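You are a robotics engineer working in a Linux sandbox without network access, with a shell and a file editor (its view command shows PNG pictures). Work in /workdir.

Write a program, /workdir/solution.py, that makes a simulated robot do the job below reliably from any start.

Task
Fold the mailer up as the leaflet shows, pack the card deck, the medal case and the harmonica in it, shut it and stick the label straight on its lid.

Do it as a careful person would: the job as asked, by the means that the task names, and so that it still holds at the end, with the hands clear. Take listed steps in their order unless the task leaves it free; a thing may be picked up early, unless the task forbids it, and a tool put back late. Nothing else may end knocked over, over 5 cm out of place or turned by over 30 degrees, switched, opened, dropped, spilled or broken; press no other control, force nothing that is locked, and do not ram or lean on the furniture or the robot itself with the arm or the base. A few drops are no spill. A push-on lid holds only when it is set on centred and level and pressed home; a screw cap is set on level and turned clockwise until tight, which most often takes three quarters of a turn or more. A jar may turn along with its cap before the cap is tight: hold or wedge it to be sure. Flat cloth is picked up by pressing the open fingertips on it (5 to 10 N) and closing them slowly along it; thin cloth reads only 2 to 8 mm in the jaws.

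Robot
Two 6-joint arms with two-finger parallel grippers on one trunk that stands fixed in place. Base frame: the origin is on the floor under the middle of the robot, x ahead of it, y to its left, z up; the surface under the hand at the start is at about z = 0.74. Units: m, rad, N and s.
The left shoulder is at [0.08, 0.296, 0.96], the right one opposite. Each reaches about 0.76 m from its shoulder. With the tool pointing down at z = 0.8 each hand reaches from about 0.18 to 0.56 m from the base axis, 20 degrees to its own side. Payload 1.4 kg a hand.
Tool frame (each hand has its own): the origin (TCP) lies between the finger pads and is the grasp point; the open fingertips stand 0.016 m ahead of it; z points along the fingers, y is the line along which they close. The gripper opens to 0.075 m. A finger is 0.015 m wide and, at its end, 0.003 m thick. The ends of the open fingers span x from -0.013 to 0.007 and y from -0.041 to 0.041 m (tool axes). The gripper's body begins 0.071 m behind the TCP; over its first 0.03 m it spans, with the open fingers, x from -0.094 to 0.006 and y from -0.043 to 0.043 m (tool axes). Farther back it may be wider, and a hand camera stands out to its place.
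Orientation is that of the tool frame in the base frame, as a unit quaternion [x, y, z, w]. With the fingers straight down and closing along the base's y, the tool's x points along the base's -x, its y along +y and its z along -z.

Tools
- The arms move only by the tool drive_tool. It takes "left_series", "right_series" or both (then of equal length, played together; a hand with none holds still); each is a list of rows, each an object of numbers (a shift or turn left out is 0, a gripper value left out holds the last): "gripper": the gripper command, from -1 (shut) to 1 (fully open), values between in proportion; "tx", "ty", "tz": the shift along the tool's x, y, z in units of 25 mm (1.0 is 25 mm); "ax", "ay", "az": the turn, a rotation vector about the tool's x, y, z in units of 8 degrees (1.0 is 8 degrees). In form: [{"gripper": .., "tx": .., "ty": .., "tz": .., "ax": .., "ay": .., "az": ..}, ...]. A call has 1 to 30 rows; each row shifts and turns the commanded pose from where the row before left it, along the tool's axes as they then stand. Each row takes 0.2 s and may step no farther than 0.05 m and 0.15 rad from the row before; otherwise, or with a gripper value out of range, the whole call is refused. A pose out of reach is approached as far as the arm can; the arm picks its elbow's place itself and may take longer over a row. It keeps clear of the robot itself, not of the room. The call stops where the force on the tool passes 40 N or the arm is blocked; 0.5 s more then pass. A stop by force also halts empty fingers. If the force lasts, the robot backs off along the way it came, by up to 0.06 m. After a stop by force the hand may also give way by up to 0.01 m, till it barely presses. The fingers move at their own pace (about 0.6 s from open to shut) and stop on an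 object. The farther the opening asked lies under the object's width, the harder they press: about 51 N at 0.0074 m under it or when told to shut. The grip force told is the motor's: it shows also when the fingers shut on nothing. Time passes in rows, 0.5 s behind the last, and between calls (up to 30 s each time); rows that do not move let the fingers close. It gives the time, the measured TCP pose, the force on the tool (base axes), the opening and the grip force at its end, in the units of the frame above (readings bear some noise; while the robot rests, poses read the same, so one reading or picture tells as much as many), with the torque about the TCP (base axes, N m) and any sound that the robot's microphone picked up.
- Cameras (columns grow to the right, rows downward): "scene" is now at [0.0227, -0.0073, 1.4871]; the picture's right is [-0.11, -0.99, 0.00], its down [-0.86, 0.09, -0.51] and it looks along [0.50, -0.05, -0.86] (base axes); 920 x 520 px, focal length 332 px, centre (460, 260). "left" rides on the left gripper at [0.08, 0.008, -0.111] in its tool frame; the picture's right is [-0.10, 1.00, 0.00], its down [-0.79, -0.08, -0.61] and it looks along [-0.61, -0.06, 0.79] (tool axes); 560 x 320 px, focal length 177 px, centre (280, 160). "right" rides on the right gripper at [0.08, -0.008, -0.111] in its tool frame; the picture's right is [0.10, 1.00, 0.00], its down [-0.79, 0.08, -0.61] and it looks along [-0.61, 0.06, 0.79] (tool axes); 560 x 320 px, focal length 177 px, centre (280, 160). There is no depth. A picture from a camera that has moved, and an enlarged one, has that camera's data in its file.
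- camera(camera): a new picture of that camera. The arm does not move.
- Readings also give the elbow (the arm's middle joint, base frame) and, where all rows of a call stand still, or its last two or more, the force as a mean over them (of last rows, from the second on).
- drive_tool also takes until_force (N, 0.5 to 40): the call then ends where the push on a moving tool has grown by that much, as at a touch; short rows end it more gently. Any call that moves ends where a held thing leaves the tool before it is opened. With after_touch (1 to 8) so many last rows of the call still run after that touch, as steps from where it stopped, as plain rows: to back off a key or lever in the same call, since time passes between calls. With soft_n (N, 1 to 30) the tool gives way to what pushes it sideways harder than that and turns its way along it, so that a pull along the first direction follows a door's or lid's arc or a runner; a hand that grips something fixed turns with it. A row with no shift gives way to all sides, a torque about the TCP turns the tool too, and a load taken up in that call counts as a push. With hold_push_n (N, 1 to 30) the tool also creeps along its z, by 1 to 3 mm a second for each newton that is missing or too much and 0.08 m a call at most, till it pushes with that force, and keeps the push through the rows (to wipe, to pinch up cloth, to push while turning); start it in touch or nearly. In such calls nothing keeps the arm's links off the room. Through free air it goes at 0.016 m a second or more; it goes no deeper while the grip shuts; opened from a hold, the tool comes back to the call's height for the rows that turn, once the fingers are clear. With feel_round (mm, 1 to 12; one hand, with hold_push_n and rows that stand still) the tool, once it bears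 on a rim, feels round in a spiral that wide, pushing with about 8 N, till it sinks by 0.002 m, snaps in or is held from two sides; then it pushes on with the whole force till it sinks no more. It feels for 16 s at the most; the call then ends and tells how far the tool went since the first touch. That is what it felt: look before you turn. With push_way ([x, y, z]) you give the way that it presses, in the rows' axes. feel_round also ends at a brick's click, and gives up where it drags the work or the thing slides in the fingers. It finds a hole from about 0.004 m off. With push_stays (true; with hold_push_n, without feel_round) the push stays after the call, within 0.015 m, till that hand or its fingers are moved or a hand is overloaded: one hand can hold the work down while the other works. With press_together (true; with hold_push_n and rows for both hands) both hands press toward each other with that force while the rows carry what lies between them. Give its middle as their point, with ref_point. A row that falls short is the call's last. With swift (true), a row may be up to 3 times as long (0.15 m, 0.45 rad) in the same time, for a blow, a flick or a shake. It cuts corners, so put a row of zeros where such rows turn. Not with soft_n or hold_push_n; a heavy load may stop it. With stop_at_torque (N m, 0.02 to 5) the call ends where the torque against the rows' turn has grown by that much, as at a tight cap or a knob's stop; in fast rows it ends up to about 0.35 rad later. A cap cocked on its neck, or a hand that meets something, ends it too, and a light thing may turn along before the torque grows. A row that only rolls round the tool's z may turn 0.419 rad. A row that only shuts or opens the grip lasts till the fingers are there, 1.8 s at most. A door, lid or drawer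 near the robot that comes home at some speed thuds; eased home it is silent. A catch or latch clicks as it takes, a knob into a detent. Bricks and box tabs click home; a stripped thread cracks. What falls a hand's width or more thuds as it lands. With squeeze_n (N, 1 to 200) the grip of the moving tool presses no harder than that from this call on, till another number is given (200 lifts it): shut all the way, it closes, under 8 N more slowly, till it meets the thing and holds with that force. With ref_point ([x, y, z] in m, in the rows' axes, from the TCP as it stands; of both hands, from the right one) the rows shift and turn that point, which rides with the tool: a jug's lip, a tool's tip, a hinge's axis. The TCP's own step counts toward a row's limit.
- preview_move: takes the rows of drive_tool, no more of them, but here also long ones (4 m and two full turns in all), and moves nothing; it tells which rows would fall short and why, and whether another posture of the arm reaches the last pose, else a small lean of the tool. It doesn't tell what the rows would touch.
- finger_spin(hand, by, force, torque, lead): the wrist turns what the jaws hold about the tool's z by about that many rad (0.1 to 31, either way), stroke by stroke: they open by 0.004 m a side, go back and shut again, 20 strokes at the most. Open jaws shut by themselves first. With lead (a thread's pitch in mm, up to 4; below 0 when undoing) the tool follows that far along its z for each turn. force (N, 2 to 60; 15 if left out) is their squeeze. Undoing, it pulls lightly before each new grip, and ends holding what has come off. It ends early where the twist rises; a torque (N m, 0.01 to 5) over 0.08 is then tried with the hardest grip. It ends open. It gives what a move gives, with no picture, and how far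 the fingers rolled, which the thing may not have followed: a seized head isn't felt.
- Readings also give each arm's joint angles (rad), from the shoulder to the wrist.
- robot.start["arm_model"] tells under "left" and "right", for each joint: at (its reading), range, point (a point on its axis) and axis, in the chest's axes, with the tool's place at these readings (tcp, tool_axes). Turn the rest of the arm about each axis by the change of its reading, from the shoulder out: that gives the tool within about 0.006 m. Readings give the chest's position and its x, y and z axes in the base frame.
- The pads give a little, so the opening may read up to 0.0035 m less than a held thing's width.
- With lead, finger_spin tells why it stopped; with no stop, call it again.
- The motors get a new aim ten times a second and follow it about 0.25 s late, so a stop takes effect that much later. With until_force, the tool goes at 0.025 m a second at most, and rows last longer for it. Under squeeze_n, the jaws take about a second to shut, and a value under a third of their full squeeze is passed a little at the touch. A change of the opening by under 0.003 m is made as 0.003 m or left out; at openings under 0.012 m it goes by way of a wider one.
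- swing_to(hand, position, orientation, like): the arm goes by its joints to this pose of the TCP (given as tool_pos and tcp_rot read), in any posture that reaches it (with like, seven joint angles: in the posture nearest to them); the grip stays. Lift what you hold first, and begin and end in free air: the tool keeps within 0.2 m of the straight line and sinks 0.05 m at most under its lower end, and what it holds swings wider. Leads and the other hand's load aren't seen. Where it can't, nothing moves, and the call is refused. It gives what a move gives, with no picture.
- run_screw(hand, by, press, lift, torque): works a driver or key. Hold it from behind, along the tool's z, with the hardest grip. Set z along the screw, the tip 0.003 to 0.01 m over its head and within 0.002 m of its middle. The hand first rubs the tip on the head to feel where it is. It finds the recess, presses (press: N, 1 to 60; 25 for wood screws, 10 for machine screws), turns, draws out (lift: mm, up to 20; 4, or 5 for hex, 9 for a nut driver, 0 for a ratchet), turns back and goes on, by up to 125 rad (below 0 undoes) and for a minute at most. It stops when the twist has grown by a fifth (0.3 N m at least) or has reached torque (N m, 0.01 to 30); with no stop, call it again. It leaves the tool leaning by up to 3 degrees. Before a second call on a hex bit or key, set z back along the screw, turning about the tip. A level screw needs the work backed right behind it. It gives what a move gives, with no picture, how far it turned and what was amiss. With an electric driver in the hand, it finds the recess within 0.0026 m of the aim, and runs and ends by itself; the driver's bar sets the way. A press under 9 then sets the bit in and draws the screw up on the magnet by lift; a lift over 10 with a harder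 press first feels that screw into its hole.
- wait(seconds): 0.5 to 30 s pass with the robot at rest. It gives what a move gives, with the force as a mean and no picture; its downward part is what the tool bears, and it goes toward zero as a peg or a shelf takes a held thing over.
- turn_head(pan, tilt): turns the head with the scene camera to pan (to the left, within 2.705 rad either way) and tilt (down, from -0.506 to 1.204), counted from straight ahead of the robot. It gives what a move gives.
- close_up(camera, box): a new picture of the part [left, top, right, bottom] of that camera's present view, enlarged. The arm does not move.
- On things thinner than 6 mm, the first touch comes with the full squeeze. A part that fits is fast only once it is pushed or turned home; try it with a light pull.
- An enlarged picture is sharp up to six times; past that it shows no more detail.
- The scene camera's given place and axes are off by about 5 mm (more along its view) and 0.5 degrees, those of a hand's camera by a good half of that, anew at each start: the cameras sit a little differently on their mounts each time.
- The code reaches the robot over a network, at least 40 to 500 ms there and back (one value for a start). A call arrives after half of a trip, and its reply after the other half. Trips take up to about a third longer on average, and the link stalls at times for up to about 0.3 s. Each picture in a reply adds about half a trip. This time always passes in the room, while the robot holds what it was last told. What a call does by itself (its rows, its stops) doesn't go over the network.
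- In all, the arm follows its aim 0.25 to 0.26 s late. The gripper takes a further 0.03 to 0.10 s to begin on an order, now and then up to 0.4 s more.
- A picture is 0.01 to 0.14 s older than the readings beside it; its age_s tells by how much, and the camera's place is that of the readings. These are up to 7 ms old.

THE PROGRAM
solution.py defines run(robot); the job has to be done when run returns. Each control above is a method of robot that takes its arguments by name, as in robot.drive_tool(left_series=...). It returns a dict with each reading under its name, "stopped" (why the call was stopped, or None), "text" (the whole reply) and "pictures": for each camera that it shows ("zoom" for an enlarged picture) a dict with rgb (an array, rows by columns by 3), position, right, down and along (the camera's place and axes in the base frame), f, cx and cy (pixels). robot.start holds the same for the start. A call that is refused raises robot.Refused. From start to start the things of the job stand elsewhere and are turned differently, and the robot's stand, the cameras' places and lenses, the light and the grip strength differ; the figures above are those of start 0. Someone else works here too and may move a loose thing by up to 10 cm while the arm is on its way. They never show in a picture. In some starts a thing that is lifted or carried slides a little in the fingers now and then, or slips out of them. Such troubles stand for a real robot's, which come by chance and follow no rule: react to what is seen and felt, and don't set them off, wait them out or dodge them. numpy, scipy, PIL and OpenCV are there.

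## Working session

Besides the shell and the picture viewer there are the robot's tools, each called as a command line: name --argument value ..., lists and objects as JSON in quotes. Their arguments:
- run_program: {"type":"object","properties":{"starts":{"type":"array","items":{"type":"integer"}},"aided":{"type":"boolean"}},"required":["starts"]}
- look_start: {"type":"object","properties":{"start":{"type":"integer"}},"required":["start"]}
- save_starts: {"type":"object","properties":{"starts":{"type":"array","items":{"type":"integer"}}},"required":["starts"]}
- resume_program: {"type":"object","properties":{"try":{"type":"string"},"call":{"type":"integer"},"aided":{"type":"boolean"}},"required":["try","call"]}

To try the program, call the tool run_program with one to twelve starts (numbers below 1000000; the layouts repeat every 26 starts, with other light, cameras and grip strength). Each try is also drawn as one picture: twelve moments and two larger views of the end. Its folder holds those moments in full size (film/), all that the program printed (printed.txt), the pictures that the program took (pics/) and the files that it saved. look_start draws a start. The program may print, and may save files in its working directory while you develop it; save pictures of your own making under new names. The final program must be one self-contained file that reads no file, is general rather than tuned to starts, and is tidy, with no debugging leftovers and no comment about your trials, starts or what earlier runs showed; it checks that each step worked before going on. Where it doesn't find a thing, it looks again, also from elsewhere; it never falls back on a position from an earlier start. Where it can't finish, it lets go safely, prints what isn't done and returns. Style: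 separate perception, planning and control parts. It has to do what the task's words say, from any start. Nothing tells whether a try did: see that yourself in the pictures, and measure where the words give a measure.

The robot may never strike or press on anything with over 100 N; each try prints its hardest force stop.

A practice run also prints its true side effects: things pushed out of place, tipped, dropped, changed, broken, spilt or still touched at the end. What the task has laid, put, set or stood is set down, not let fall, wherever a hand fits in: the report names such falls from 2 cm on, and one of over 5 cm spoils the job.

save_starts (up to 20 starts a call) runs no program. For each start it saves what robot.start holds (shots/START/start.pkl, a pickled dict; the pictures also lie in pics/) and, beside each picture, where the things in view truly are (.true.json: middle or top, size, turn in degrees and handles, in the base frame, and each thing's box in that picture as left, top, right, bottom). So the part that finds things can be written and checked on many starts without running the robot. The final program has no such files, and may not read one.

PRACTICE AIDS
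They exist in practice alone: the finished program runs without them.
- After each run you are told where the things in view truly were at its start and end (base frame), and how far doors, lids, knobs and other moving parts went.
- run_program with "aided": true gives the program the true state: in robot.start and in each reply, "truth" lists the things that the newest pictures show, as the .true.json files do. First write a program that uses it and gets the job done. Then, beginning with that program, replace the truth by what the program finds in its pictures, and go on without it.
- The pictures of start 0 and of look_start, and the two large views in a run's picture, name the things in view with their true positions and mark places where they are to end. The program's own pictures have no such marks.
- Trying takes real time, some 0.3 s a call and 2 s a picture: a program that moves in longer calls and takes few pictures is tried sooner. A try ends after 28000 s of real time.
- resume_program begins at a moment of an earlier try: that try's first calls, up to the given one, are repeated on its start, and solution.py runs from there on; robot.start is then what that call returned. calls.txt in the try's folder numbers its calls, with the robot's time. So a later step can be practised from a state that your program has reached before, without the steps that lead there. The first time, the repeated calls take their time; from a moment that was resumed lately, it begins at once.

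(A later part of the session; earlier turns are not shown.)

```bash
cd /workdir && cat src/e_plan.py src/f_control.py
```

```text
# ======================================================================
# Planning
# ======================================================================

ARM_GAP = 0.02
FINGER_COUNT = 2 * len(FINGER_SPHERES)
BULKY = np.r_[0:FINGER_COUNT:3, FINGER_COUNT:FINGER_COUNT + len(BODY_SPHERES)]


def leaning(toward, degrees):
    """Straight down, leant by so many degrees toward a level direction."""
    return unit(toward) * np.sin(np.radians(degrees)) - EZ * np.cos(np.radians(degrees))


def aimed(along, edge):
    """Tool axes: the fingers point along `along`, their straight edge (and the camera) faces `edge`."""
    z = unit(along)
    x = unit(edge - dot(edge, z)[..., None] * z)
    return np.stack([x, np.cross(z, x), z], -1)


def fingertip(axes, toward, opening):
    """The tool point at the end of the inner face of the finger that lies toward `toward`."""
    return TIP + EY * np.sign(axes[:, 1] @ toward) * opening / 2


class Waypoint:
    """A tool point brought to a place, with a jaw opening and a force that the tool is to exert there."""

    def __init__(self, axes, target, point=TIP, opening=None, force=(0, 0, 0)):
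        self.axes, self.target, self.point = axes, np.array(target, float), np.array(point, float)
        self.opening, self.force = opening, np.array(force, float)

    @property
    def pose(self):
        return frame(self.axes, self.target - self.axes @ self.point)

    def but(self, shift=(0, 0, 0), **changes):
        values = {**vars(self), **changes}
        values["target"] = values["target"] + np.asarray(shift, float)
        return Waypoint(**values)

    def toward(self, other, share):
        turn = rotation_vector(self.axes.T @ other.axes)
        begin = place(self.pose, other.point)
        opening = other.opening
        if opening is not None and self.opening is not None and self.opening > 0:
            opening = self.opening + (opening - self.opening) * share
        return Waypoint(self.axes @ rotation(turn * share), begin + (other.target - begin) * share, other.point,
                        opening, self.force + (other.force - self.force) * share)


class Room:
    """What the arms have to keep clear of."""

    def __init__(self, hands):
        self.hands = hands
        self.mailer = None
        self.blocks = {}

    def gaps(self, side, q, opening, mailer=None, skip=(), other=None):
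        """Clearances of the fingers and of the rest of the arm, by obstacle, for stacks of joint angles."""
        centres, radii = self.hands[side].arm.spheres(q, opening)
        distances = {"table": centres[..., 2] - TABLE_Z}
        for name, block in {**self.blocks, "platform": PLATFORM, "trunk": TRUNK}.items():
            if name not in skip:
                distances[name] = block.distance(centres) - (ARM_GAP if block in (PLATFORM, TRUNK) else 0)
        mailer = mailer or self.mailer
        if mailer and "mailer" not in skip:
            distances["mailer"] = mailer.distance(centres, skip)
        if "arm" not in skip:
            partner = self.hands[OTHER[side]]
            theirs, their_radii = partner.arm.spheres(*(other or (partner.q, partner.opening)))
            squares = dot(centres, centres)[..., None] + dot(theirs, theirs) - 2 * centres @ theirs.T
            distances["arm"] = (np.sqrt(np.maximum(squares, 0)) - their_radii).min(-1) - ARM_GAP
        return {name: ((d - radii)[..., :FINGER_COUNT].min(-1), (d - radii)[..., FINGER_COUNT:].min(-1))
                for name, d in distances.items()}

    def clearance(self, side, q, opening, **options):
        return np.min([np.minimum(*pair) for pair in self.gaps(side, q, opening, **options).values()], axis=0)

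    def poke_margin(self, side, q, mailer, opening=0):
        """Clearance from things, where the very ends of the fingers may touch."""
        centres, radii = self.hands[side].arm.spheres(q, opening)
        allowance = np.zeros(len(radii))
        allowance[:FINGER_COUNT] = np.tile(np.interp(FINGER_SPHERES[:, 3], [-0.05, -0.01, 0.008], [0, 0.008, 0.03]), 2)
        distances = [centres[..., 2] - TABLE_Z, mailer.distance(centres)]
        distances += [block.distance(centres) for block in self.blocks.values()]
        return (np.min(distances, axis=0) - radii + allowance).min(-1)

    def robot_margin(self, side, q, others=None, opening=0):
        """Clearance from the robot's own body and from postures of the other arm (its present one by default)."""
        partner = self.hands[OTHER[side]]
        centres, radii = self.hands[side].arm.spheres(q, opening)
        centres, radii = centres[..., BULKY, :], radii[BULKY]
        nearest = np.minimum(PLATFORM.distance(centres), TRUNK.distance(centres))
        for posture in partner.postures() if others is None else others:
            theirs, their_radii = (values[BULKY] for values in partner.arm.spheres(*posture))
            squares = dot(centres, centres)[..., None] + dot(theirs, theirs) - 2 * centres @ theirs.T
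            nearest = np.minimum(nearest, (np.sqrt(np.maximum(squares, 0)) - their_radii).min(-1))
        return (nearest - radii).min(-1) - ARM_GAP

    def route(self, side, begin, end, opening, margin=0.02, skip=()):
        """Joint angles from begin to end between which straight lines keep clear, or None."""
        arm = self.hands[side].arm
        at_ends = self.clearance(side, np.array([begin, end]), opening, skip=skip)
        tips = place(arm.tool(np.array([begin, end])), TIP)

        def is_free(a, b):
            q = np.linspace(a, b, int(np.abs(b - a).max() / 0.04) + 2)
            away = np.linalg.norm(place(arm.tool(q), TIP)[:, None] - tips, axis=-1)
            needed = np.minimum(margin, (at_ends - 0.002 + 0.2 * away).min(-1))
            return bool(np.all(self.clearance(side, q, opening, skip=skip) >= needed))

        def escapes(q):
            T = arm.tool(q)
            for shift in (0.06 * EZ, -0.06 * T[:3, 2], 0.12 * EZ, -0.12 * T[:3, 2], 0.06 * EZ - 0.06 * T[:3, 2]):
                angles, slack = arm.solve(frame(T[:3, :3], T[:3, 3] + shift))
                if slack > 0:
                    yield angles

        if is_free(begin, end):
            return [begin, end]
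        trees = [[[q]] + [[q, via] for via in escapes(q) if is_free(q, via)] for q in (begin, end)]
        for first in trees[0]:
            for last in trees[1]:
                if is_free(first[-1], last[-1]):
                    return first + last[::-1]
        random = np.random.default_rng(0)
        for attempt in range(300):
            grown, facing = trees[attempt % 2], trees[1 - attempt % 2]
            via = grown[random.integers(len(grown))][-1] if attempt % 3 else (begin + end) / 2
            via = via + random.normal(0, 0.25, 6) * [1, 1, 1, 1, 1, 2] + [0, -0.1, 0, 0, 0, 0]
            if arm.solve(arm.tool(via))[1] < 0.05 or np.any(via < arm.limits[:, 0]) or np.any(via > arm.limits[:, 1]):
                continue
            branch, partner = (min(tree, key=lambda b: np.abs(b[-1] - via).sum()) for tree in (grown, facing))
            if is_free(branch[-1], via):
                grown.append(branch + [via])
                if is_free(via, partner[-1]):
                    joined = grown[-1] + partner[::-1]
                    return joined[::-1] if attempt % 2 else joined
        return None


TIP_CORNERS = TIP + np.array([(x, y, 0) for x in (-0.005, 0.005) for y in (-0.003, 0.003)])
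POKE_AXES = np.array([aimed(leaning(turned(EZ, way) @ EX, lean), turned(EZ, way + roll) @ EX)
                      for lean in (8, 20, 32, 44, 56, 68) for way in range(0, 360, 45 if lean < 10 else 20)
                      for roll in range(0, 360, 30)])


class Touch:
    """A spot that the shut fingertips press on, the way they press, the force and the mailer's shape meanwhile."""

    def __init__(self, spot, way, force, mailer):
        self.spot, self.way, self.force, self.mailer = spot, unit(way), np.array(force, float), mailer

    def tool_points(self, axes):
        """The part of the tips that meets the spot first."""
        weights = np.exp((self.way @ axes) @ TIP_CORNERS.T / 0.0007)
        return weights @ TIP_CORNERS / weights.sum(-1, keepdims=True)

    def waypoint(self, axes):
        return Waypoint(axes, self.spot, self.tool_points(axes), 0, self.force)


def rate_pokes(room, side, touch, axes, others):
    """Joint angles and margins (m) for the tool axes that may serve for a touch."""
    arm = room.hands[side].arm
    axes = axes[axes[:, :, 2] @ touch.way > -0.15]
    q, slack = arm.reach(frame(axes, touch.spot - (axes @ touch.tool_points(axes)[..., None])[..., 0]))
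    keep = slack > 0.08
    axes, q, slack = axes[keep], q[keep], slack[keep]
    give = touch.force @ arm.jacobian(q, TIP)[:, :3] / JOINT_STIFFNESS
    aims = q + give
    margin = np.minimum(np.minimum(slack, arm.solve(arm.tool(aims))[1]) * 0.08, (0.3 - np.abs(give).max(1)) * 0.2)
    for stage in range(3):
        keep = np.argsort(-margin)[:np.clip(np.sum(margin > 0.002), 40, None)]
        axes, q, aims, margin = axes[keep], q[keep], aims[keep], margin[keep]
        if stage == 0:
            margin = np.minimum(margin, room.poke_margin(side, q, touch.mailer))
        elif stage == 1:
            for angles in (q, aims):
                margin = np.minimum(margin, room.robot_margin(side, angles, others))
    return axes, q, margin


def plan_pokes(room, side, touches, keys=6, others=None):
    """Waypoints for a row of touches, with the tool turned so that it keeps clear; and the least margin."""
    chosen = np.unique(np.linspace(0, len(touches) - 1, keys).round().astype(int))
    layers, costs, links = [], None, []
    for k in chosen:
        axes, q, margin = rate_pokes(room, side, touches[k], POKE_AXES, others)
        if len(q) == 0:
            return None, -np.inf
        own = np.exp(-margin / 0.007) + 0.01 * np.abs(q[:, 5]) + 0.03 * axes[:, 2, 2]
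        if layers:
            total = costs[:, None] + 0.3 * np.sum((layers[-1][1][:, None] - q) ** 2, axis=-1)
            links.append(total.argmin(0))
            own = own + total.min(0)
        costs = own
        layers.append((axes, q, margin))
    picks = [costs.argmin()]
    for link in links[::-1]:
        picks.insert(0, link[picks[0]])
    key_q = np.array([layer[1][i] for layer, i in zip(layers, picks)])
    q = np.stack([np.interp(np.arange(len(touches)), chosen, column) for column in key_q.T], -1)
    axes = room.hands[side].arm.true_tool(q)[:, :3, :3]
    return [t.waypoint(a) for t, a in zip(touches, axes)], min(layer[2][i] for layer, i in zip(layers, picks))


# ======================================================================
# Control
# ======================================================================

class Setback(Exception):
    """A step did not go as planned."""


class Hand:
    """One arm's model, what it was last told and what it last read."""

    def __init__(self, start, side):
        self.side = side
        self.arm = Arm(start, side)
        self.read(start)
        self.adopt_reading()

    def read(self, reply):
        axes = Rotation.from_quat(reply[self.side + "_tcp_rot"]).as_matrix()
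        self.read_pose = frame(axes, reply[self.side + "_tool_pos"])
        self.q = self.arm.solve(self.read_pose)[0]
        self.opening = reply[self.side + "_width"]

    def adopt_reading(self):
        self.command = self.read_pose
        self.aim = self.q
        self.lead = np.zeros(6)
        self.goal = Waypoint(self.pose[:3, :3], place(self.pose, TIP), opening=self.opening)

    @property
    def pose(self):
        return self.arm.true_tool(self.q)

    def postures(self):
        """Joint angles and opening, as they are and as they are commanded."""
        return [(self.q, self.opening), (self.arm.solve(self.command)[0], self.opening)]

    def miss(self):
        """From where the goal's tool point is to where it should be."""
        return self.goal.target - place(self.pose, self.goal.point)

    def force(self):
        """The force that the tool exerts, from how far the soft joints trail their command."""
        torques = JOINT_STIFFNESS * (self.arm.solve(self.command)[0] - self.q)
        J = self.arm.jacobian(self.q, self.goal.point)[:3]
        weights = 1 / (JOINT_STIFFNESS * JOINT_LAG)
        return np.linalg.lstsq(J.T * weights[:, None], torques * weights, rcond=None)[0]

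    def motor_aims(self, waypoints):
        """Joint angles at the waypoints, and what is added to them to exert the waypoints' forces."""
        q, _ = self.arm.reach(np.array([w.pose for w in waypoints]))
        J = [self.arm.jacobian(angles, w.point)[:3] for angles, w in zip(q, waypoints)]
        return q, np.array([j.T @ w.force for j, w in zip(J, waypoints)]) / JOINT_STIFFNESS


class Controller:
    """Turns waypoints into rows for the robot."""

    def __init__(self, robot):
        self.robot = robot
        self.hands = {side: Hand(robot.start, side) for side in SIDES}
        self.settings = {}

    def take(self, reply):
        for hand in self.hands.values():
            hand.read(reply)
        return reply

    def wait(self, seconds):
        self.take(self.robot.wait(seconds=seconds))

    def follow(self, pace=0.008, **paths):
        """Lead each named hand through its waypoints; `pace` is the longest step (m) in 0.2 s."""
        count = max(len(path) for path in paths.values())
        fine = {side: [] for side in paths}
        for i in range(count):
            legs = {}
            for side, path in paths.items():
                begin = fine[side][-1] if fine[side] else self.hands[side].goal
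                legs[side] = (begin, path[min(i, len(path) - 1)])
            steps = max(self.steps_for(side, *leg, pace) for side, leg in legs.items())
            for side, (begin, end) in legs.items():
                fine[side] += [begin.toward(end, (k + 1) / steps) for k in range(steps)]
        self.play({side: (*self.hands[side].motor_aims(path), path) for side, path in fine.items()})

    def steps_for(self, side, begin, end, pace):
        hand = self.hands[side]
        q, push = hand.motor_aims([begin, end])
        first, last = hand.arm.tool(q + push)
        length = np.linalg.norm(last[:3, 3] - first[:3, 3])
        turn = np.linalg.norm(rotation_vector(first[:3, :3].T @ last[:3, :3]))
        return max(1, int(np.ceil(max(length / pace, turn / min(0.12, 10 * pace)))))

    def play(self, plans):
        """Send joint aims (angles, additions for force, waypoints) to the robot, ahead by the joints' friction."""
        commands = {}
        for side, (q, push, path) in plans.items():
            hand = self.hands[side]
            commands[side] = []
            for angles, extra in zip(q, push):
                hand.lead = np.clip(hand.lead + 2 * (angles - hand.aim), -JOINT_LAG, JOINT_LAG)
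                hand.aim = angles
                commands[side].append(hand.arm.tool(angles + extra + hand.lead))
        rows = {side: [] for side in plans}
        for i in range(len(next(iter(commands.values())))):
            steps = {side: inverse(self.hands[side].command) @ poses[i] for side, poses in commands.items()}
            parts = 1 + int(max(max(np.linalg.norm(d[:3, 3]) / 0.048, np.linalg.norm(rotation_vector(d[:3, :3])) / 0.145)
                                for d in steps.values()))
            for side, step in steps.items():
                rows[side] += self.rows_for(step, parts, plans[side][2][i].opening)
                self.hands[side].command = commands[side][i]
        for side, (_, _, path) in plans.items():
            hand = self.hands[side]
            hand.goal = path[-1].but(opening=hand.goal.opening if path[-1].opening is None else path[-1].opening)
        for i in range(0, len(next(iter(rows.values()))), 30):
            series = {side + "_series": rows[side][i:i + 30] for side in rows}
            reply = self.take(self.robot.drive_tool(**series, **self.settings))
            self.settings = {}
            if reply["stopped"]:
                for side in rows:
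                    self.hands[side].adopt_reading()
                raise Setback("a move was stopped: " + reply["stopped"])

    @staticmethod
    def rows_for(step, parts, opening):
        turn = rotation_vector(step[:3, :3]) / parts
        rows = []
        for k in range(parts):
            shift = rotation(-k * turn) @ step[:3, 3] / parts
            values = np.r_[shift / 0.025, np.degrees(turn) / 8]
            rows.append(dict(zip(("tx", "ty", "tz", "ax", "ay", "az"), map(float, values))))
            if opening is not None:
                rows[-1]["gripper"] = float(np.clip(2 * opening / WIDE_OPEN - 1, -1, 1))
        return rows

    def move(self, side, *path, pace=0.008):
        self.follow(pace, **{side: list(path)})

    def glide(self, side, joints, end):
        """Go through free air along straight lines between joint angles, ending at the waypoint `end`."""
        q = [joints[0]]
        for a, b in zip(joints[:-1], joints[1:]):
            steps = int(np.ceil(np.abs((b - a) / [0.08, 0.08, 0.1, 0.14, 0.14, 0.14]).max() + 1e-9))
            q += list(np.linspace(a, b, steps + 1)[1:])
        q = np.array(q[1:])
        self.play({side: (q, 0 * q, [end] * len(q))})

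    def grip(self, side, force):
        """Shut the jaws on a thing, pressing no harder than `force` (N)."""
        self.settings = {"squeeze_n": force}
        self.move(side, *[self.hands[side].goal.but(opening=0)] * 6)
```

```bash
cd /workdir && head -c 29000 exp/prim.py
```

```text
YIELD = 1.2
def scoop(m, crease, panel, edge, steps, camera, tilt=0, opening=.04, moment=.22, skew=0):
    """steps: (angle, lean, depth, axial force)"""
    path = []; P = PANELS[crease]; inward = -(m.frames()[P.parent][:3, :3] @ P.outward)
    for angle, lean, depth, axial in steps:
        F = m.folded({crease: angle}).frames(); T = F[panel]; R = F[crease][:3, :3]
        corner = place(T, [*edge, -CARD / 2]); along, normal = R @ P.outward, R @ EZ
        lever = (corner - place(F[crease], P.hinge)) @ along
        z = leaning(inward, lean); A = turned(normal, skew) @ aimed(z, camera) @ turned(EY, -tilt)
        tip = corner + z * depth if lean + angle < 90 else corner - along * depth
        path.append(Waypoint(A, tip, fingertip(A, -inward, opening) + EX * .005 * np.clip(tilt / 10, -1, 1), opening, normal * moment * min(1, angle / 14) / lever - along * axial))
    return path
def ramp(rows, step=8):
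    rows = np.array(rows, float); a = np.linspace(rows[0, 0], rows[-1, 0], int(abs(rows[-1, 0] - rows[0, 0]) / step) + 2)
    return np.array([np.interp(a, rows[:, 0], rows[:, j]) for j in range(rows.shape[1])]).T

def poking(hand, points, lean=20):
    out = unit((points - hand.arm.base) * [1, 1, 0])
    return aimed(leaning(out, lean), -out)

def plan_drag(room, m, goal, edge_x=.2):
    turn = wrap(goal.yaw - m.yaw); n = int(max(abs(turn) / 5, np.hypot(goal.x - m.x, goal.y - m.y) / .02)) + 1
    stages = [m.moved(m.x + (goal.x - m.x) * t, m.y + (goal.y - m.y) * t, m.yaw + turn * t) for t in np.linspace(0, 1, n + 1)]
    grid = np.array([(x, y, 0) for x in np.arange(-.225, .23, .045) for y in np.arange(-.12, .31, .04)])
    F = m.frames(); flat = [k for k in PANELS if F[k][2, 2] > .998 and F[k][2, 3] < TABLE_Z + .02]
    spots = grid[np.min([PANELS[k].outside(grid) for k in flat], 0) < -.014]
    tracks = np.stack([place(s.pose, spots) for s in stages], 1)
    lasts, wrists = {}, {}
    for side, hand in room.hands.items():
        A = poking(hand, tracks); q, slack = hand.arm.reach(frame(A, tracks - A @ TIP).reshape(-1, 4, 4))
        q = q.reshape(len(spots), -1, 6); ok = (slack.reshape(len(spots), -1) > .3) & (tracks[..., 0] > edge_x + .015)
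        for k, s in enumerate(stages):
            live = ok[:, :k + 1].all(1)
            if live.any():
                g = room.gaps(side, q[live, k], 0, mailer=s, skip=flat + ['arm']); g.pop('table')
                ok[live, k] = np.min([np.minimum(*p) for p in g.values()], 0) > .015
        lasts[side] = np.cumprod(ok, 1).sum(1) - 1; wrists[side] = q
    pairs = [(min(lasts['left'][i], lasts['right'][j]), np.linalg.norm(spots[i] - spots[j]), i, j) for i in range(len(spots)) for j in range(len(spots))]
    for last, span, i, j in sorted((p for p in pairs if p[0] > 0 and p[1] > .28), key=lambda p: (-p[0], -p[1])):
        if all(np.minimum(*room.gaps('left', wrists['left'][i, k], 0, skip=['mailer'], other=(wrists['right'][j, k], 0))['arm']) > .035 for k in (0, last // 2, last)):
            return {'left': tracks[i, :last + 1], 'right': tracks[j, :last + 1]}, last == n

def drag(b, goal, N=8, mu=.55):
    for attempt in range(6):
        m = b.m
        if np.hypot(m.x - goal.x, m.y - goal.y) < .015 and abs(wrap(m.yaw - goal.yaw)) < 6: return
        tracks, whole = plan_drag(b.room, m, goal)
        log('   check drag', whole, {s: (np.round(t[0], 2), np.round(t[-1], 2)) for s, t in tracks.items()})
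        W = {s: [Waypoint(poking(b.hands[s], p), p, opening=0, force=-N * EZ + mu * N * d) for p, d in zip(t, unit(np.r_[[[0, 0, 0]], np.diff(t, axis=0)]))] for s, t in tracks.items()}
        for s in SIDES: b.travel(s, W[s][0].but(.025 * EZ, force=0 * EZ))
        b.c.follow(.008, **{s: [W[s][0].but(force=0 * EZ), W[s][0]] for s in SIDES})
        for s in SIDES: b.st(s, 'down')
        b.c.follow(.012, **W)
        for s in SIDES: b.st(s, 'dragged')
        b.c.follow(.008, **{s: [W[s][-1].but(force=-N * EZ), W[s][-1].but(force=0 * EZ), W[s][-1].but(.04 * EZ, force=0 * EZ)] for s in SIDES})
        b.look('drag')
        if 'DRY' in globals(): b.room.mailer = m.moved(goal.x, goal.y, goal.yaw); return

def park(b, side):
    p = np.array([.25, .33 * -SIGN[side], .92]); h = b.hands[side]
    b.travel(side, Waypoint(poking(h, p, 10), p))
def press(b, side, w):
    free = w.but(force=0 * EZ); b.travel(side, free.but(-.025 * w.axes[:, 2])); b.c.move(side, free, w, pace=.012); b.st(side, 'hold')
def release(b, side, back=.04):
    h = b.hands[side]; w = h.goal.but(target=place(h.pose, h.goal.point), force=0 * EZ)
    b.c.move(side, w.but(.003 * EZ), w.but(-back * w.axes[:, 2]), pace=.012)
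def assume(b, **a):
    if 'DRY' in globals(): b.room.mailer = b.m.folded({k.replace('_', ' '): v for k, v in a.items()})
def dry_look(b):
    if 'DRY' in globals(): b.look = lambda *a, **k: None

def flat_panels(m): 
    F = m.frames(); return [k for k in PANELS if F[k][2, 2] > .998 and F[k][2, 3] < TABLE_Z + .02]
def plan_hold(room, side, spots, states, others=(), N=20):
    arm = room.hands[side].arm
    A = np.array([aimed(leaning(turned(EZ, d) @ EX, l), turned(EZ, d + r) @ EX) for l in (10, 20, 30, 40) for d in range(0, 360, 20) for r in range(0, 360, 30)])
    A, P = np.tile(A, (len(spots), 1, 1)), np.repeat(spots, len(A), 0)
    q, slack = arm.reach(frame(A, P - A @ TIP)); keep = slack > .15; A, P, q, slack = A[keep], P[keep], q[keep], slack[keep]
    give = -arm.jacobian(q, TIP)[:, 2] / JOINT_STIFFNESS; F = np.minimum(N, .2 / abs(give).max(1)); qc = q + give * F[:, None]
    score = np.minimum(np.minimum(slack, arm.solve(arm.tool(qc))[1]) * .08, .025)
    def tighten(gaps):
        nonlocal A, P, q, qc, score, F
        for name, (f, r) in gaps.items(): score = np.minimum(score, r if name == 'table' else np.minimum(f + .008, r))
        keep = np.argsort(-score - F * .0005)[:max(60, len(score) // 2)]; A, P, q, qc, score, F = A[keep], P[keep], q[keep], qc[keep], score[keep], F[keep]
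    tighten(room.gaps(side, q, 0, skip=['mailer', 'arm']))
    g = room.gaps(side, qc, 0, skip=['mailer', 'arm']); tighten({k: g[k] for k in ('platform', 'trunk')})
    for s in states: tighten({'m': room.gaps(side, q, 0, mailer=s, skip=flat_panels(s) + ['arm'])['mailer']})
    for o in others:
        tighten({'a': room.gaps(side, q, 0, skip=['mailer'], other=o)['arm']}); tighten({'a': room.gaps(side, qc, 0, skip=['mailer'], other=o)['arm']})
    k = np.argmax(score + F * .0005 - .004 * A[:, 2, 2] - .001 * abs(q[:, 5]))
    log('   check holdplan', side, len(A), 'score %.3f F %.0f' % (score[k], F[k]), np.round(A[k][:, 2], 2), np.round(q[k], 2), mm(place(inverse(states[0].pose), P[k])))
    if score[k] < .015: log('   check   why', {n: mm(np.min(v)) for n, v in room.gaps(side, qc[k], 0, skip=['mailer', 'arm']).items() if n in ('platform', 'trunk')}, [mm(room.gaps(side, q[k], 0, mailer=s, skip=flat_panels(s) + ['arm'])['mailer']).tolist() for s in states], [[mm(np.min(room.gaps(side, x[k], 0, skip=['mailer'], other=o)['arm'])) for x in (q, qc)] for o in others])
    return Waypoint(A[k], P[k], opening=0, force=-F[k] * EZ)
def postures(b, side, path, n=5):
    path = [path[int(i)] for i in np.linspace(0, len(path) - 1, n)]; q, push = b.hands[side].motor_aims(path)
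    return [(a, w.opening or 0) for a, w in zip(q + push, path)]

def flick(b, P, path, out, N=0, pace=.01, gap=.006):
    c = b.c; w = path[0].but(force=0 * EZ); h = b.hands[P]; N = np.linalg.norm(path[0].force); push = unit(path[0].force)
    b.travel(P, w.but(out * gap + .012 * EZ))
    c.move(P, w.but(out * gap), w.but(out * gap, force=-3 * EZ), pace=.006)
    dz = -h.miss()[2] * EZ; w = w.but(dz)
    c.move(P, w.but(force=-3 * EZ + push * 5.5), w.but(force=-.5 * EZ + push * N), pace=.006); b.st(P, 'push')
    dz = dz - out * (h.miss() @ out)
    c.move(P, *[p.but(dz) for p in path[1:]], pace=pace); b.st(P, 'lift')
    return dz

def shove(m, crease, panel, rows, camera, step=5, moment=.22):
    """Shut fingers on the outer face. rows: angle, lean, tilt, x, y (edge point), depth, share of the moment"""
    path, states = [], []; P = PANELS[crease]; inward = -(m.frames()[P.parent][:3, :3] @ P.outward)
    for angle, lean, tilt, x, y, depth, share in ramp(rows, step):
        s = m.folded({crease: angle}); F = s.frames(); T = F[panel]; R = F[crease][:3, :3]
        corner = place(T, [x, y, -CARD / 2]); along, normal = R @ P.outward, R @ EZ
        A = aimed(leaning(inward, lean), camera) @ turned(EY, -tilt)
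        tip = corner + leaning(inward, lean - 17) * depth if lean - 17 + angle < 90 else corner - along * depth
        lever = (tip - place(F[crease], P.hinge)) @ along
        path.append(Waypoint(A, tip, fingertip(A, inward, .006) + EX * .005 * np.clip(tilt / 10, -1, 1), 0, normal * moment * share / lever)); states.append(s)
    return path, states

def stroke(m, crease, panel, edge, rows, camera, step=4, opening=.04, moment=.22):
    """rows: angle, lean, depth, axial, tilt, skew"""
    return [scoop(m, crease, panel, edge, [s[:4]], camera, s[4], opening, moment, s[5])[0] for s in ramp(rows, step)]
def slack_off(b, P, way):
    w = b.hands[P].goal.but(force=0 * EZ); b.c.move(P, w, w.but(way), pace=.015)
def edge_height(m, panel, E): return place(m.frames()[panel], [*E, -CARD / 2])[2] - TABLE_Z
def lift_path(m, crease, panel, E, rows, cam, side=0, step=4, opening=.04):
    return [w.but(force=w.force + m.way(1, 0, 0) * side * r[3]) for w, r in zip(stroke(m, crease, panel, E, rows, cam, step, opening), ramp(rows, step))]
def back_off(b, P, path, out):
    back = [w.but(force=0 * EZ) for w in path[::-1]][:int(len(path) * .7):2]
    b.c.move(P, *back, back[-1].but(out * .03 + .03 * EZ), pace=.02)
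def raise_wall(b, crease, P, panel, E, camera, tilt, skew, N, spots, top, side=0):
    m0 = b.m
    c = b.c; H = OTHER[P]; s = np.sign(E[1]); see = dict(half=.2, at=(0, .04 * s + .03, .06)); key = crease.replace(' ', '_')
    for attempt in range(6):
        m = b.m; a = m.angles[crease]; out = m.way(0, s, 0); cam = m.way(*camera); h = edge_height(m, panel, E)
        if a > 25: break
        assert abs(m.yaw - m0.yaw) < 5 and attempt < 4
        flat = h < .009; d = 0 if flat else min(.016, (h - .003) * 1.1); lean = 10 if flat else 24
        rows = [(a, lean, d, N, tilt, skew), (max(a + 5, 20), lean, d, N, tilt, skew), (35, 24, d, N * .8, tilt, skew), (45, 28, d, N * .5, tilt, skew), (62, 28, .018, 0, tilt, skew * .8), (top, 28, .018, 0, tilt, skew * .3)]
        path = lift_path(m, crease, panel, E, rows, cam, side); log('--- raise', crease, flat); b.check(P, *path)
        if attempt == 0 and spots: press(b, H, plan_hold(b.room, H, [m.point(*p, .0015) for p in spots], [m.folded({crease: x}) for x in np.linspace(top, a, 4)], postures(b, P, path), 18))
        if flat: flick(b, P, path, out, N)
        else:
            w = path[0].but(force=0 * EZ); b.travel(P, w.but(out * .025 + .003 * EZ)); c.move(P, w.but(out * .012), w); b.st(P, 'under')
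            c.move(P, *path, pace=.012); b.st(P, 'end')
        b.look(**see); b.st(H); back_off(b, P, path, out); b.look('rest', **see, need={crease: 35}); assume(b, **{key: top * .55 - 5})
    if spots: release(b, H)
    b.save(crease[:4] + 'up')
def overfold(b, crease, P, panel, camera, rows, spots):
    c = b.c; H = OTHER[P]; s = np.sign(rows[0][4]); see = dict(half=.2, at=(0, .04 * s + .03, .06)); key = crease.replace(' ', '_')
    m = b.m; a = m.angles[crease]; out = m.way(0, s, 0); top = rows[-1][0]
    path, states = shove(m, crease, panel, [(a, *rows[0][1:])] + [r for r in rows[1:] if r[0] > a + 5], m.way(*camera))
    log('--- over', crease); b.check2(P, path, states)
    if spots: press(b, H, plan_hold(b.room, H, [m.point(*p, .0015) for p in spots], [m.folded({crease: x}) for x in np.linspace(top, a, 4)], postures(b, P, path), 16))
    w = path[0].but(force=0 * EZ); b.travel(P, w.but(out * .025 + .003 * EZ)); c.move(P, w); b.st(P, 'under')
    c.move(P, *path, pace=.015); b.st(P, 'end'); c.wait(20); b.st(H); back_off(b, P, path, out); release(b, H)
    b.look('rest', **see, need={crease: 88}); assume(b, **{key: 88}); b.save(crease[:4] + 'over')

def pinch_way(m, side, x, tilt, camera, depth=.012, force=0):
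    F = m.frames()['front wall']; A = aimed(F[:3, 1], m.way(camera, 0, 0)) @ turned(EY, -tilt)
    return Waypoint(A, place(F, [x, -.1315 + depth, 0]), 0 * EZ, 0, -force * EZ)
def plan_pinch(b, side, states, others=None, xs=(.03, .05, .07)):
    best = None; s = SIGN[side]
    for x in xs:
        for camera in (s, -s):
            for tilt in (-30, -15, 0, 15, 30, 40):
                score = .03
                for m in states:
                    w = pinch_way(m, side, s * x, tilt, camera, force=10); q, slack = b.hands[side].arm.reach(w.pose)
                    qc = sum(b.hands[side].motor_aims([w]))[0]
                    g = b.room.gaps(side, q, .03, mailer=m, skip=['arm', 'front wall'])
                    score = min(score, slack * .08, min(min(v) for v in g.values()), *(b.room.robot_margin(side, a, others or []) for a in (q, qc)))
                score += .0001 * tilt * camera * s + .05 * x
                if best is None or score > best[0]: best = (score, s * x, tilt, camera)
    log('   check pinch', side, best); return best[1:]
def pinch(b, side, grip, upright=88, force=10):
    m = b.m; w = pinch_way(m, side, *grip).but(opening=.03)
    b.travel(side, w.but(-.045 * w.axes[:, 2])); b.c.move(side, w, pace=.012); b.c.move(side, *[w.but(opening=0)] * 4)
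    b.room.mailer = m = m.folded({'front wall': upright}); b.c.move(side, pinch_way(m, side, *grip), pinch_way(m, side, *grip, force=force), pace=.01); b.st(side, 'pinch')
def unpinch(b, side):
    h = b.hands[side]; w = h.goal.but(force=0 * EZ); b.c.move(side, w, *[w.but(opening=.03)] * 3, w.but(-.05 * w.axes[:, 2], opening=.03), pace=.012)
def slide_box(b, side, grip, goal):
    m = b.m; turn = wrap(goal[2] - m.yaw); n = int(max(abs(turn) / 4, np.hypot(goal[0] - m.x, goal[1] - m.y) / .015)) + 1
    stages = [m.moved(m.x + (goal[0] - m.x) * t, m.y + (goal[1] - m.y) * t, m.yaw + turn * t) for t in np.linspace(0, 1, n + 1)]
    b.c.move(side, *[pinch_way(s, side, *grip) for s in stages], pace=.012); b.room.mailer = stages[-1]
def sweep(m, crease, at, angles, moment, rest=None, extra=lambda a: {}):
    out = []; P = PANELS[crease]; rest = angles[0] if rest is None else rest
    for a in angles:
        s = m.folded({crease: a, **extra(a)}); F = s.frames()[crease]; lever = (np.array([*at, 0]) - P.hinge) @ P.outward
        out.append(Touch(place(F, [*at, -CARD / 2]), F[:3, 2], F[:3, 2] * moment / lever * np.clip((a - rest) / 25, 0, 1), s))
    return out
def fold_ear(b, name, top=135, hold=10):
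    P = name.split()[0]; m = b.m; wall = PANELS[name].parent; a = m.angles[name]; sy = 1 if wall == 'back wall' else -1
    w0 = m.angles[wall]; extra = (lambda x: {wall: np.interp(x, [0, 90, 140], [w0, w0 + 3, w0 + 4])}) if sy > 0 else (lambda x: {})
    T = sweep(m, name, (SIGN[P] * .139, sy * .074), np.r_[a - 18, np.linspace(a, top, 19)], .075, a - 5, extra); T[0].mailer = m
    for t in T: t.force = t.force + EZ * np.interp(t.mailer.angles[name], [50, 90, 130], [.3, 0, -.2]) * np.linalg.norm(t.force)
    t0 = time.time(); path, margin = plan_pokes(b.room, P, T); I = inverse(m.pose)[:3, :3]
    log('   check ear', name, 'margin %.3f' % margin, 't %.1f' % (time.time() - t0), [np.round(I @ w.axes[:, 2], 1).tolist() for w in path[::10]], [np.round(I @ w.axes[:, 0], 1).tolist() for w in path[::10]])
    b.travel(P, path[0]); b.c.move(P, *path, pace=.01); b.st(P, 'ear end'); b.look(half=.12, at=(SIGN[P] * .09, sy * .03, .04), need={name: top})
    if hold: b.c.wait(hold)
    w = path[len(path) // 3].but(force=0 * EZ)
    b.c.move(P, *[p.but(force=0 * EZ) for p in path[:len(path) // 3:-2]], w, w.but(-.03 * w.axes[:, 2] + .02 * EZ), pace=.015)
    b.look('rest', half=.15, at=(SIGN[P] * .06, 0, .04), need={name: 80}); assume(b, **{name: 80})

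def stroke2(m, shares, panel, reach, rows, camera, opening, moment, step=5):
    """rows: angle, lean, tilt, skew, across, depth, axial, share; reach = flat distance of the edge along the first crease's outward"""
    crease = next(iter(shares)); P = PANELS[crease]; inward = -(m.frames()[P.parent][:3, :3] @ P.outward); path, states = [], []
    for angle, lean, tilt, skew, across, depth, axial, share in ramp(rows, step):
        s = m.folded({n: angle * k for n, k in shares.items()}); F = s.frames(); T = F[panel]; axis = F[crease][:3, :3] @ P.axis
        corner = place(T, P.outward * reach + np.abs(P.axis) * across - EZ * CARD / 2); face = lean - (0 if opening else 17)
        tip = corner + leaning(inward, face) * depth if face + angle < 90 else corner - T[:3, :3] @ P.outward * depth
        chord = (tip if face + angle >= 90 else corner) - place(F[crease], P.hinge); chord -= axis * (chord @ axis); normal = np.cross(axis, unit(chord))
        A = turned(normal, skew) @ aimed(leaning(inward, lean), camera) @ turned(EY, -tilt)
        point = (fingertip(A, -inward, opening) if opening else fingertip(A, inward, .006)) + EX * .005 * np.clip(tilt / 10, -1, 1)
        path.append(Waypoint(A, tip, point, opening, normal * moment * share / np.linalg.norm(chord) - unit(chord) * axial)); states.append(s)
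    return path, states
def play_stroke(b, P, path, out, flat=False, hold=0, see={}):
    if flat: flick(b, P, path, out)
    else:
        w = path[0].but(force=0 * EZ); b.travel(P, w.but(out * .02 + .005 * EZ)); b.c.move(P, w.but(out * .008), w); b.c.move(P, *path, pace=.012); b.st(P, 'end')
    b.look(**see)
    if hold: b.c.wait(hold)
    back_off(b, P, path, out); b.look('rest', **see)
def side_prefold(b, P):
    s = SIGN[P]; m = b.m; out = m.way(s, 0, 0); cam = m.way(0, -1, 0); see = dict(half=.13, at=(s * .14, 0, .03))
    top, inner, outer = (P + n for n in (' wall top', ' inner wall', ' outer wall')); sh = {top: .55, inner: .45}; total = lambda: b.m.angles[top] + b.m.angles[inner]
    for k in range(3):
        a = total(); m = b.m
        if a > 25: break
        h = edge_height(m, inner, (s * .2487, 0)); flat = h < .008; d = 0 if flat else min(.016, h - .003); lean = 12 if flat else 24; N = 4.5
        path, st = stroke2(m, sh, inner, .2487, [(a, lean, 0, 0, 0, d, N, 0), (a + 22, lean, 0, 0, 0, d, N, 1), (45, 26, 0, 0, 0, d, N * .6, 1), (62, 28, 0, 0, 0, .016, 1.5, 1), (105, 28, 0, 0, 0, .016, 1, 1)], cam, .04, .11, 4)
        b.check2(P, path, st, 'flick'); play_stroke(b, P, path, out, flat, 0, see); assume(b, **{top: 25, inner: 20})
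    a = total(); m = b.m
    path, st = stroke2(m, sh, inner, .2487, [(a, 35, 0, 0, 0, .018, 0, 0), (80, 32, 0, 0, 0, .018, 0, .8), (150, 28, 0, 0, 0, .022, 0, 1.2), (182, 25, 0, 0, 0, .025, 0, 2)], cam, 0, .11)
    b.check2(P, path, st, 'prefold'); play_stroke(b, P, path, out, False, 20, see); assume(b, **{top: 58, inner: 48})
def side_raise(b, P):
    s = SIGN[P]; m = b.m; out = m.way(s, 0, 0); cam = m.way(0, -1, 0); see = dict(half=.13, at=(s * .12, 0, .03)); outer = P + ' outer wall'
    path, st = stroke2(m, {outer: 1}, outer, .176, [(0, 45, 15, 0, 0, 0, 3, 0), (14, 45, 15, 0, 0, 0, 3, 1), (40, 45, 20, 0, 0, .004, 2, 1), (62, 45, 25, 0, 0, .018, 0, 1), (90, 40, 25, 0, 0, .018, 0, 1.3), (91, 40, 25, 0, 0, .018, 0, 2)], cam, 0, .13)
    b.check2(P, path, st, 'outer'); play_stroke(b, P, path, out, False, 15, see); assume(b, **{outer: 50})

def side_state(m, P, theta, phi): return m.folded({P + ' outer wall': theta, P + ' wall top': phi * .5, P + ' inner wall': phi * .5})
def side_stroke(m, P, rows, y=0, tilt=26, opening=.026):
    """rows: theta+phi, theta, lean, depth, axial, normal force"""
    s = SIGN[P]; inward = m.way(-s, 0, 0); cam = m.way(0, -1, 0); path, states = [], []
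    for alpha, theta, lean, depth, axial, f in ramp(rows, 4):
        st = side_state(m, P, theta, alpha - theta); T = st.frames()[P + ' inner wall']
        corner = place(T, [s * .2487, y, -CARD / 2]); along = T[:3, 0] * s
        tip = corner + leaning(inward, lean) * depth if lean + alpha < 90 else corner - along * depth
        A = aimed(leaning(inward, lean), cam) @ turned(EY, -tilt)
        path.append(Waypoint(A, tip, fingertip(A, -inward, opening) + EX * .005 * np.clip(tilt / 10, -1, 1), opening, T[:3, 2] * f - along * axial)); states.append(st)
    return path, states
def side_up(b, P, top=215):
    s = SIGN[P]; see = dict(half=.13, at=(s * .11, 0, .04)); inner = P + ' inner wall'
    for k in range(3):
        m = b.m; out = m.way(s, 0, 0); th = m.angles[P + ' outer wall']; a = th + m.angles[P + ' wall top'] + m.angles[inner]
        if a > 95: return
        h = edge_height(m, inner, (s * .2487, 0)); flat = h < .008; d = 0 if flat else min(.016, h - .003); lean = 10 if flat else 24; N = 4.5
        rows = [(a, th, lean, d, N, 0)] + [r for r in [(25, 12, lean, d, N, 1), (45, 27, 24, d, N * .5, 1), (62, 43, 28, .018, 0, 1.1), (110, 90, 28, .018, 0, 1.3), (130, 90, 28, .018, 0, 2), (180, 90, 25, .022, 0, 2.2), (top, 90, 18, .025, -1, 2.5)] if r[0] > a + 5]
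        path, st = side_stroke(m, P, rows); b.check2(P, path, st, 'side'); b.check(P, *path)
        n = len(path) * 4 // 10
        if flat: dz = flick(b, P, path[:n], out)
        else:
            w = path[0].but(force=0 * EZ); b.travel(P, w.but(out * .02 + .005 * EZ)); b.c.move(P, w.but(out * .008), w); b.c.move(P, *path[:n], pace=.012)
        b.look('part', **see)
        for part in np.array_split(np.arange(n, len(path)), 4):
            b.c.move(P, *[path[i] for i in part], pace=.012); b.st(P, 'nom %d' % sum(st[part[-1]].angles[P + x] for x in (' outer wall', ' wall top', ' inner wall'))); b.look(**see)
        b.c.wait(15); b.st(OTHER[P])
        back = [w.but(force=0 * EZ) for w in path[::-1]][:int(len(path) * .5):2]
        b.c.move(P, *back, back[-1].but(out * .03 + .03 * EZ), pace=.02); b.look('rest', **see)
        if 'DRY' in globals(): b.room.mailer = side_state(m, P, 48, 68)
def nut_path(m, P, theta0, phi0, y=.005, tilt=26):
    s = SIGN[P]; inward = m.way(-s, 0, 0); cam = m.way(0, -1, 0); path, states = [], []
    def add(st, outer, lean, opening):
        A = aimed(leaning(inward, lean), cam) @ turned(EY, -tilt)
        path.append(Waypoint(A, outer, fingertip(A, -inward, opening), opening)); states.append(st)
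    for alpha, theta, gap, lift in ramp([(theta0 + phi0, theta0, .005, .007), (theta0 + phi0 + 8, theta0 + 8, 0, .007), (90 + phi0, 90, -.002, .006), (210, 90, -.002, 0)], 8):
        st = side_state(m, P, theta, alpha - theta); F = st.frames()
        outer = place(F[P + ' outer wall'], [s * .148, y, -CARD / 2 - gap]); inner = place(F[P + ' inner wall'], [s * .215, y, -CARD / 2 - lift])
        d = inner - outer; add(st, outer, min(62, np.degrees(np.arctan2(d[2], d @ inward))), np.linalg.norm(d))
    for phi, z in ((130, .046), (140, .038), (150, .03), (158, .022), (165, .018)):
        d = np.radians(180 - phi); add(side_state(m, P, 90, phi), m.point(s * .098, y, z), 0, .0084 + (.074 - z) * np.tan(d) + .0015 / np.cos(d))
    return path, states
def nutcrack(b, P):
    s = SIGN[P]; m = b.m; see = dict(half=.13, at=(s * .11, 0, .04))
    path, st = nut_path(m, P, m.angles[P + ' outer wall'], m.angles[P + ' wall top'] + m.angles[P + ' inner wall'])
    b.check2(P, path, st, 'nut'); b.check(P, *path); log('   check', [(int(w.opening * 1e3), int(np.degrees(np.arccos(-w.axes[2, 2])))) for w in path])
    b.travel(P, path[0].but(-.045 * path[0].axes[:, 2]))
    for part in np.array_split(np.arange(len(path)), 6):
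        b.c.move(P, *[path[i] for i in part], pace=.008); b.st(P, 'nom %d' % sum(st[part[-1]].angles[P + x] for x in (' outer wall', ' wall top', ' inner wall'))); b.look(**see)
        if b.m.angles[P + ' wall top'] < 25 and 'DRY' not in globals(): return
    w = path[-1].but(point=TIP, target=place(path[-1].pose, TIP))
    b.c.move(P, *[w.but(opening=.004)] * 5); b.st(P, 'squeezed'); b.look(**see)
    b.c.move(P, *[w.but(opening=.013)] * 3); b.st(P, 'loose'); b.look(**see)
    b.c.move(P, *[w.but(opening=.035)] * 3, w.but(-.07 * w.axes[:, 2], opening=.035)); b.look('rest', **see)

def side_stroke2(m, P, rows, y=0, tilt=26):
    """rows: alpha, theta, top, lean, depth, axial, normal force, opening"""
    s = SIGN[P]; inward = m.way(-s, 0, 0); cam = m.way(0, -1, 0); path, states = [], []
    for alpha, theta, top, lean, depth, axial, f, opening in ramp(rows, 4):
        st = m.folded({P + ' outer wall': theta, P + ' wall top': top, P + ' inner wall': alpha - theta - top}); T = st.frames()[P + ' inner wall']
        corner = place(T, [s * .2487, y, -CARD / 2]); along = T[:3, 0] * s
        tip = corner + leaning(inward, lean) * depth if lean + alpha < 90 else corner - along * depth
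        A = aimed(leaning(inward, lean), cam) @ turned(EY, -tilt); opening = round(opening / .004) * .004
        point = fingertip(A, -inward, opening + .006 * np.clip((alpha + lean - 150) / 60, 0, 1)) + EX * .005 * np.clip(tilt / 10, -1, 1)
        path.append(Waypoint(A, tip, point, opening, T[:3, 2] * f - along * axial)); states.append(st)
    return path, states
def total(m, P): return sum(m.angles[P + x] for x in (' outer wall', ' wall top', ' inner wall'))
def side_roll(b, P):
    s = SIGN[P]; see = dict(half=.13, at=(s * .11, 0, .04)); inner = P + ' inner wall'
    for k in range(4):
        m = b.m; out = m.way(s, 0, 0); th = m.angles[P + ' outer wall']; a = total(m, P)
        h = edge_height(m, inner, (s * .2487, 0)); flat = h < .008; d = 0 if flat else min(.016, h - .003); lean = 10 if flat else 24; N = 5
        rows = [(a, th, m.angles[P + ' wall top'], lean, d, N, 0, .048)] + [r for r in [(25, 13, 6, lean, d, N, 1, .048), (45, 30, 8, 24, d + .005, N * .5, 1, .048), (62, 48, 8, 28, .042, 0, 1.3, .048), (104, 90, 8, 28, .042, 0, 1.5, .048), (120, 90, 20, 28, .042, 0, 4, .048), (188, 90, 86, 20, .042, 0, 5, .048),
            (205, 90, 88, 10, .042, -1, 5, .04), (230, 90, 88, -5, .04, -2, 5, .016), (255, 90, 86, -10, .03, -2, 5, .008), (270, 90, 90, -18, .025, -3, 6, .004)] if r[0] > a + 5]
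        path, st = side_stroke2(m, P, rows); b.check2(P, path, st, 'side'); b.check(P, *path)
        A = np.array([total(x, P) for x in st]); n = np.argmax(A > 50)
        if flat: dz = flick(b, P, path[:n], out)
        else:
            w = path[0].but(force=0 * EZ); b.travel(P, w.but(out * .02 + .005 * EZ)); b.c.move(P, w.but(out * .008), w); b.c.move(P, *path[:n + 1], pace=.012)
        b.look('part', **see, need={inner: 5})
        if total(b.m, P) > 25 or 'DRY' in globals(): break
    for upto in (120, 155, 188, 205, 230, 245, 258, 271):
        k = np.sum(A <= upto); b.c.move(P, *path[n:k], pace=.012); n = k; b.st(P, 'nom %d' % upto); b.look(**see)
        if upto == 188: b.c.wait(10); b.save('flat')
    w = path[-1]
    for f in (9, 12):
        b.c.move(P, w.but(force=out * f - EZ * f * .7)); b.st(P, 'force'); b.look(**see)
    b.st(OTHER[P]); w = w.but(force=0 * EZ)
    b.c.move(P, w, w.but(-out * .02), w.but(-out * .03 + .07 * EZ), pace=.012); b.look('rest', **see)
def straighten(b, P='left', hold=10):
    m = b.m; a = m.angles['back wall']; s = SIGN[P]; out = m.way(0, 1, 0)
    path, states = shove(m, 'back wall', P + ' lid wing', [(a - 8, 20, 30, s * .115, .23, .02, 0), (97, 20, 30, s * .115, .23, .02, .5)], m.way(s, 0, 0))
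    b.check2(P, path, states); b.check(P, *path); b.travel(P, path[0]); b.c.move(P, *path, pace=.012); b.st(P, 'upright'); b.look(half=.2, at=(0, .06, .08), need={'back wall': 95})
    b.c.wait(hold); b.c.move(P, *[w.but(force=0 * EZ) for w in path[::-1]], pace=.012); b.look('rest', half=.2, at=(0, .06, .08), need={'back wall': 85})
def straighten(b, P='left', hold=10):
    m = b.m; a = m.angles['back wall']; s = SIGN[P]; best = (None, -9)
    for panel, at in (('back wall', (.085, .1)), ('back wall', (.085, .12)), (P + ' lid wing', (.11, .16)), (P + ' lid wing', (.135, .19))):
        T = []
        for x in np.linspace(a - 10, 97, 7):
            st = m.folded({'back wall': x}); F = st.frames()[panel]
            T.append(Touch(place(F, [s * at[0], at[1], -CARD / 2]), F[:3, 2], F[:3, 2] * .08 / (at[1] - .059) * np.clip((x - a) / 15, 0, 1), st))
        path, margin = plan_pokes(b.room, P, T, keys=2); log('   check', panel, at, margin, path and np.round(inverse(m.pose)[:3, :3] @ path[0].axes[:, 2], 1))
        if margin > best[1]: best = (path, margin)
    path = best[0]; b.check(P, *path); b.travel(P, path[0]); b.c.move(P, *path, pace=.012); b.st(P, 'upright'); b.look(half=.2, at=(0, .06, .08), need={'back wall': 95})
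    b.c.wait(hold); b.c.move(P, *[w.but(force=0 * EZ) for w in path[::-1]], pace=.012); b.look('rest', half=.2, at=(0, .06, .08), need={'back wall': 85})
def straighten(b, P='left', hold=10):
    m = b.m; s = SIGN[P]; ear = P + ' back ear'
    def grip(wall, angle, opening):
        F = m.folded({'back wall': wall, ear: angle}).frames()[ear]
        return Waypoint(aimed(-F[:3, 1], F[:3, 0] * s) @ turned(EY, -36), place(F, [s * .132, .113, 0]), 0 * EZ, opening)
    w = grip(m.angles['back wall'], m.angles[ear], .026); end
```

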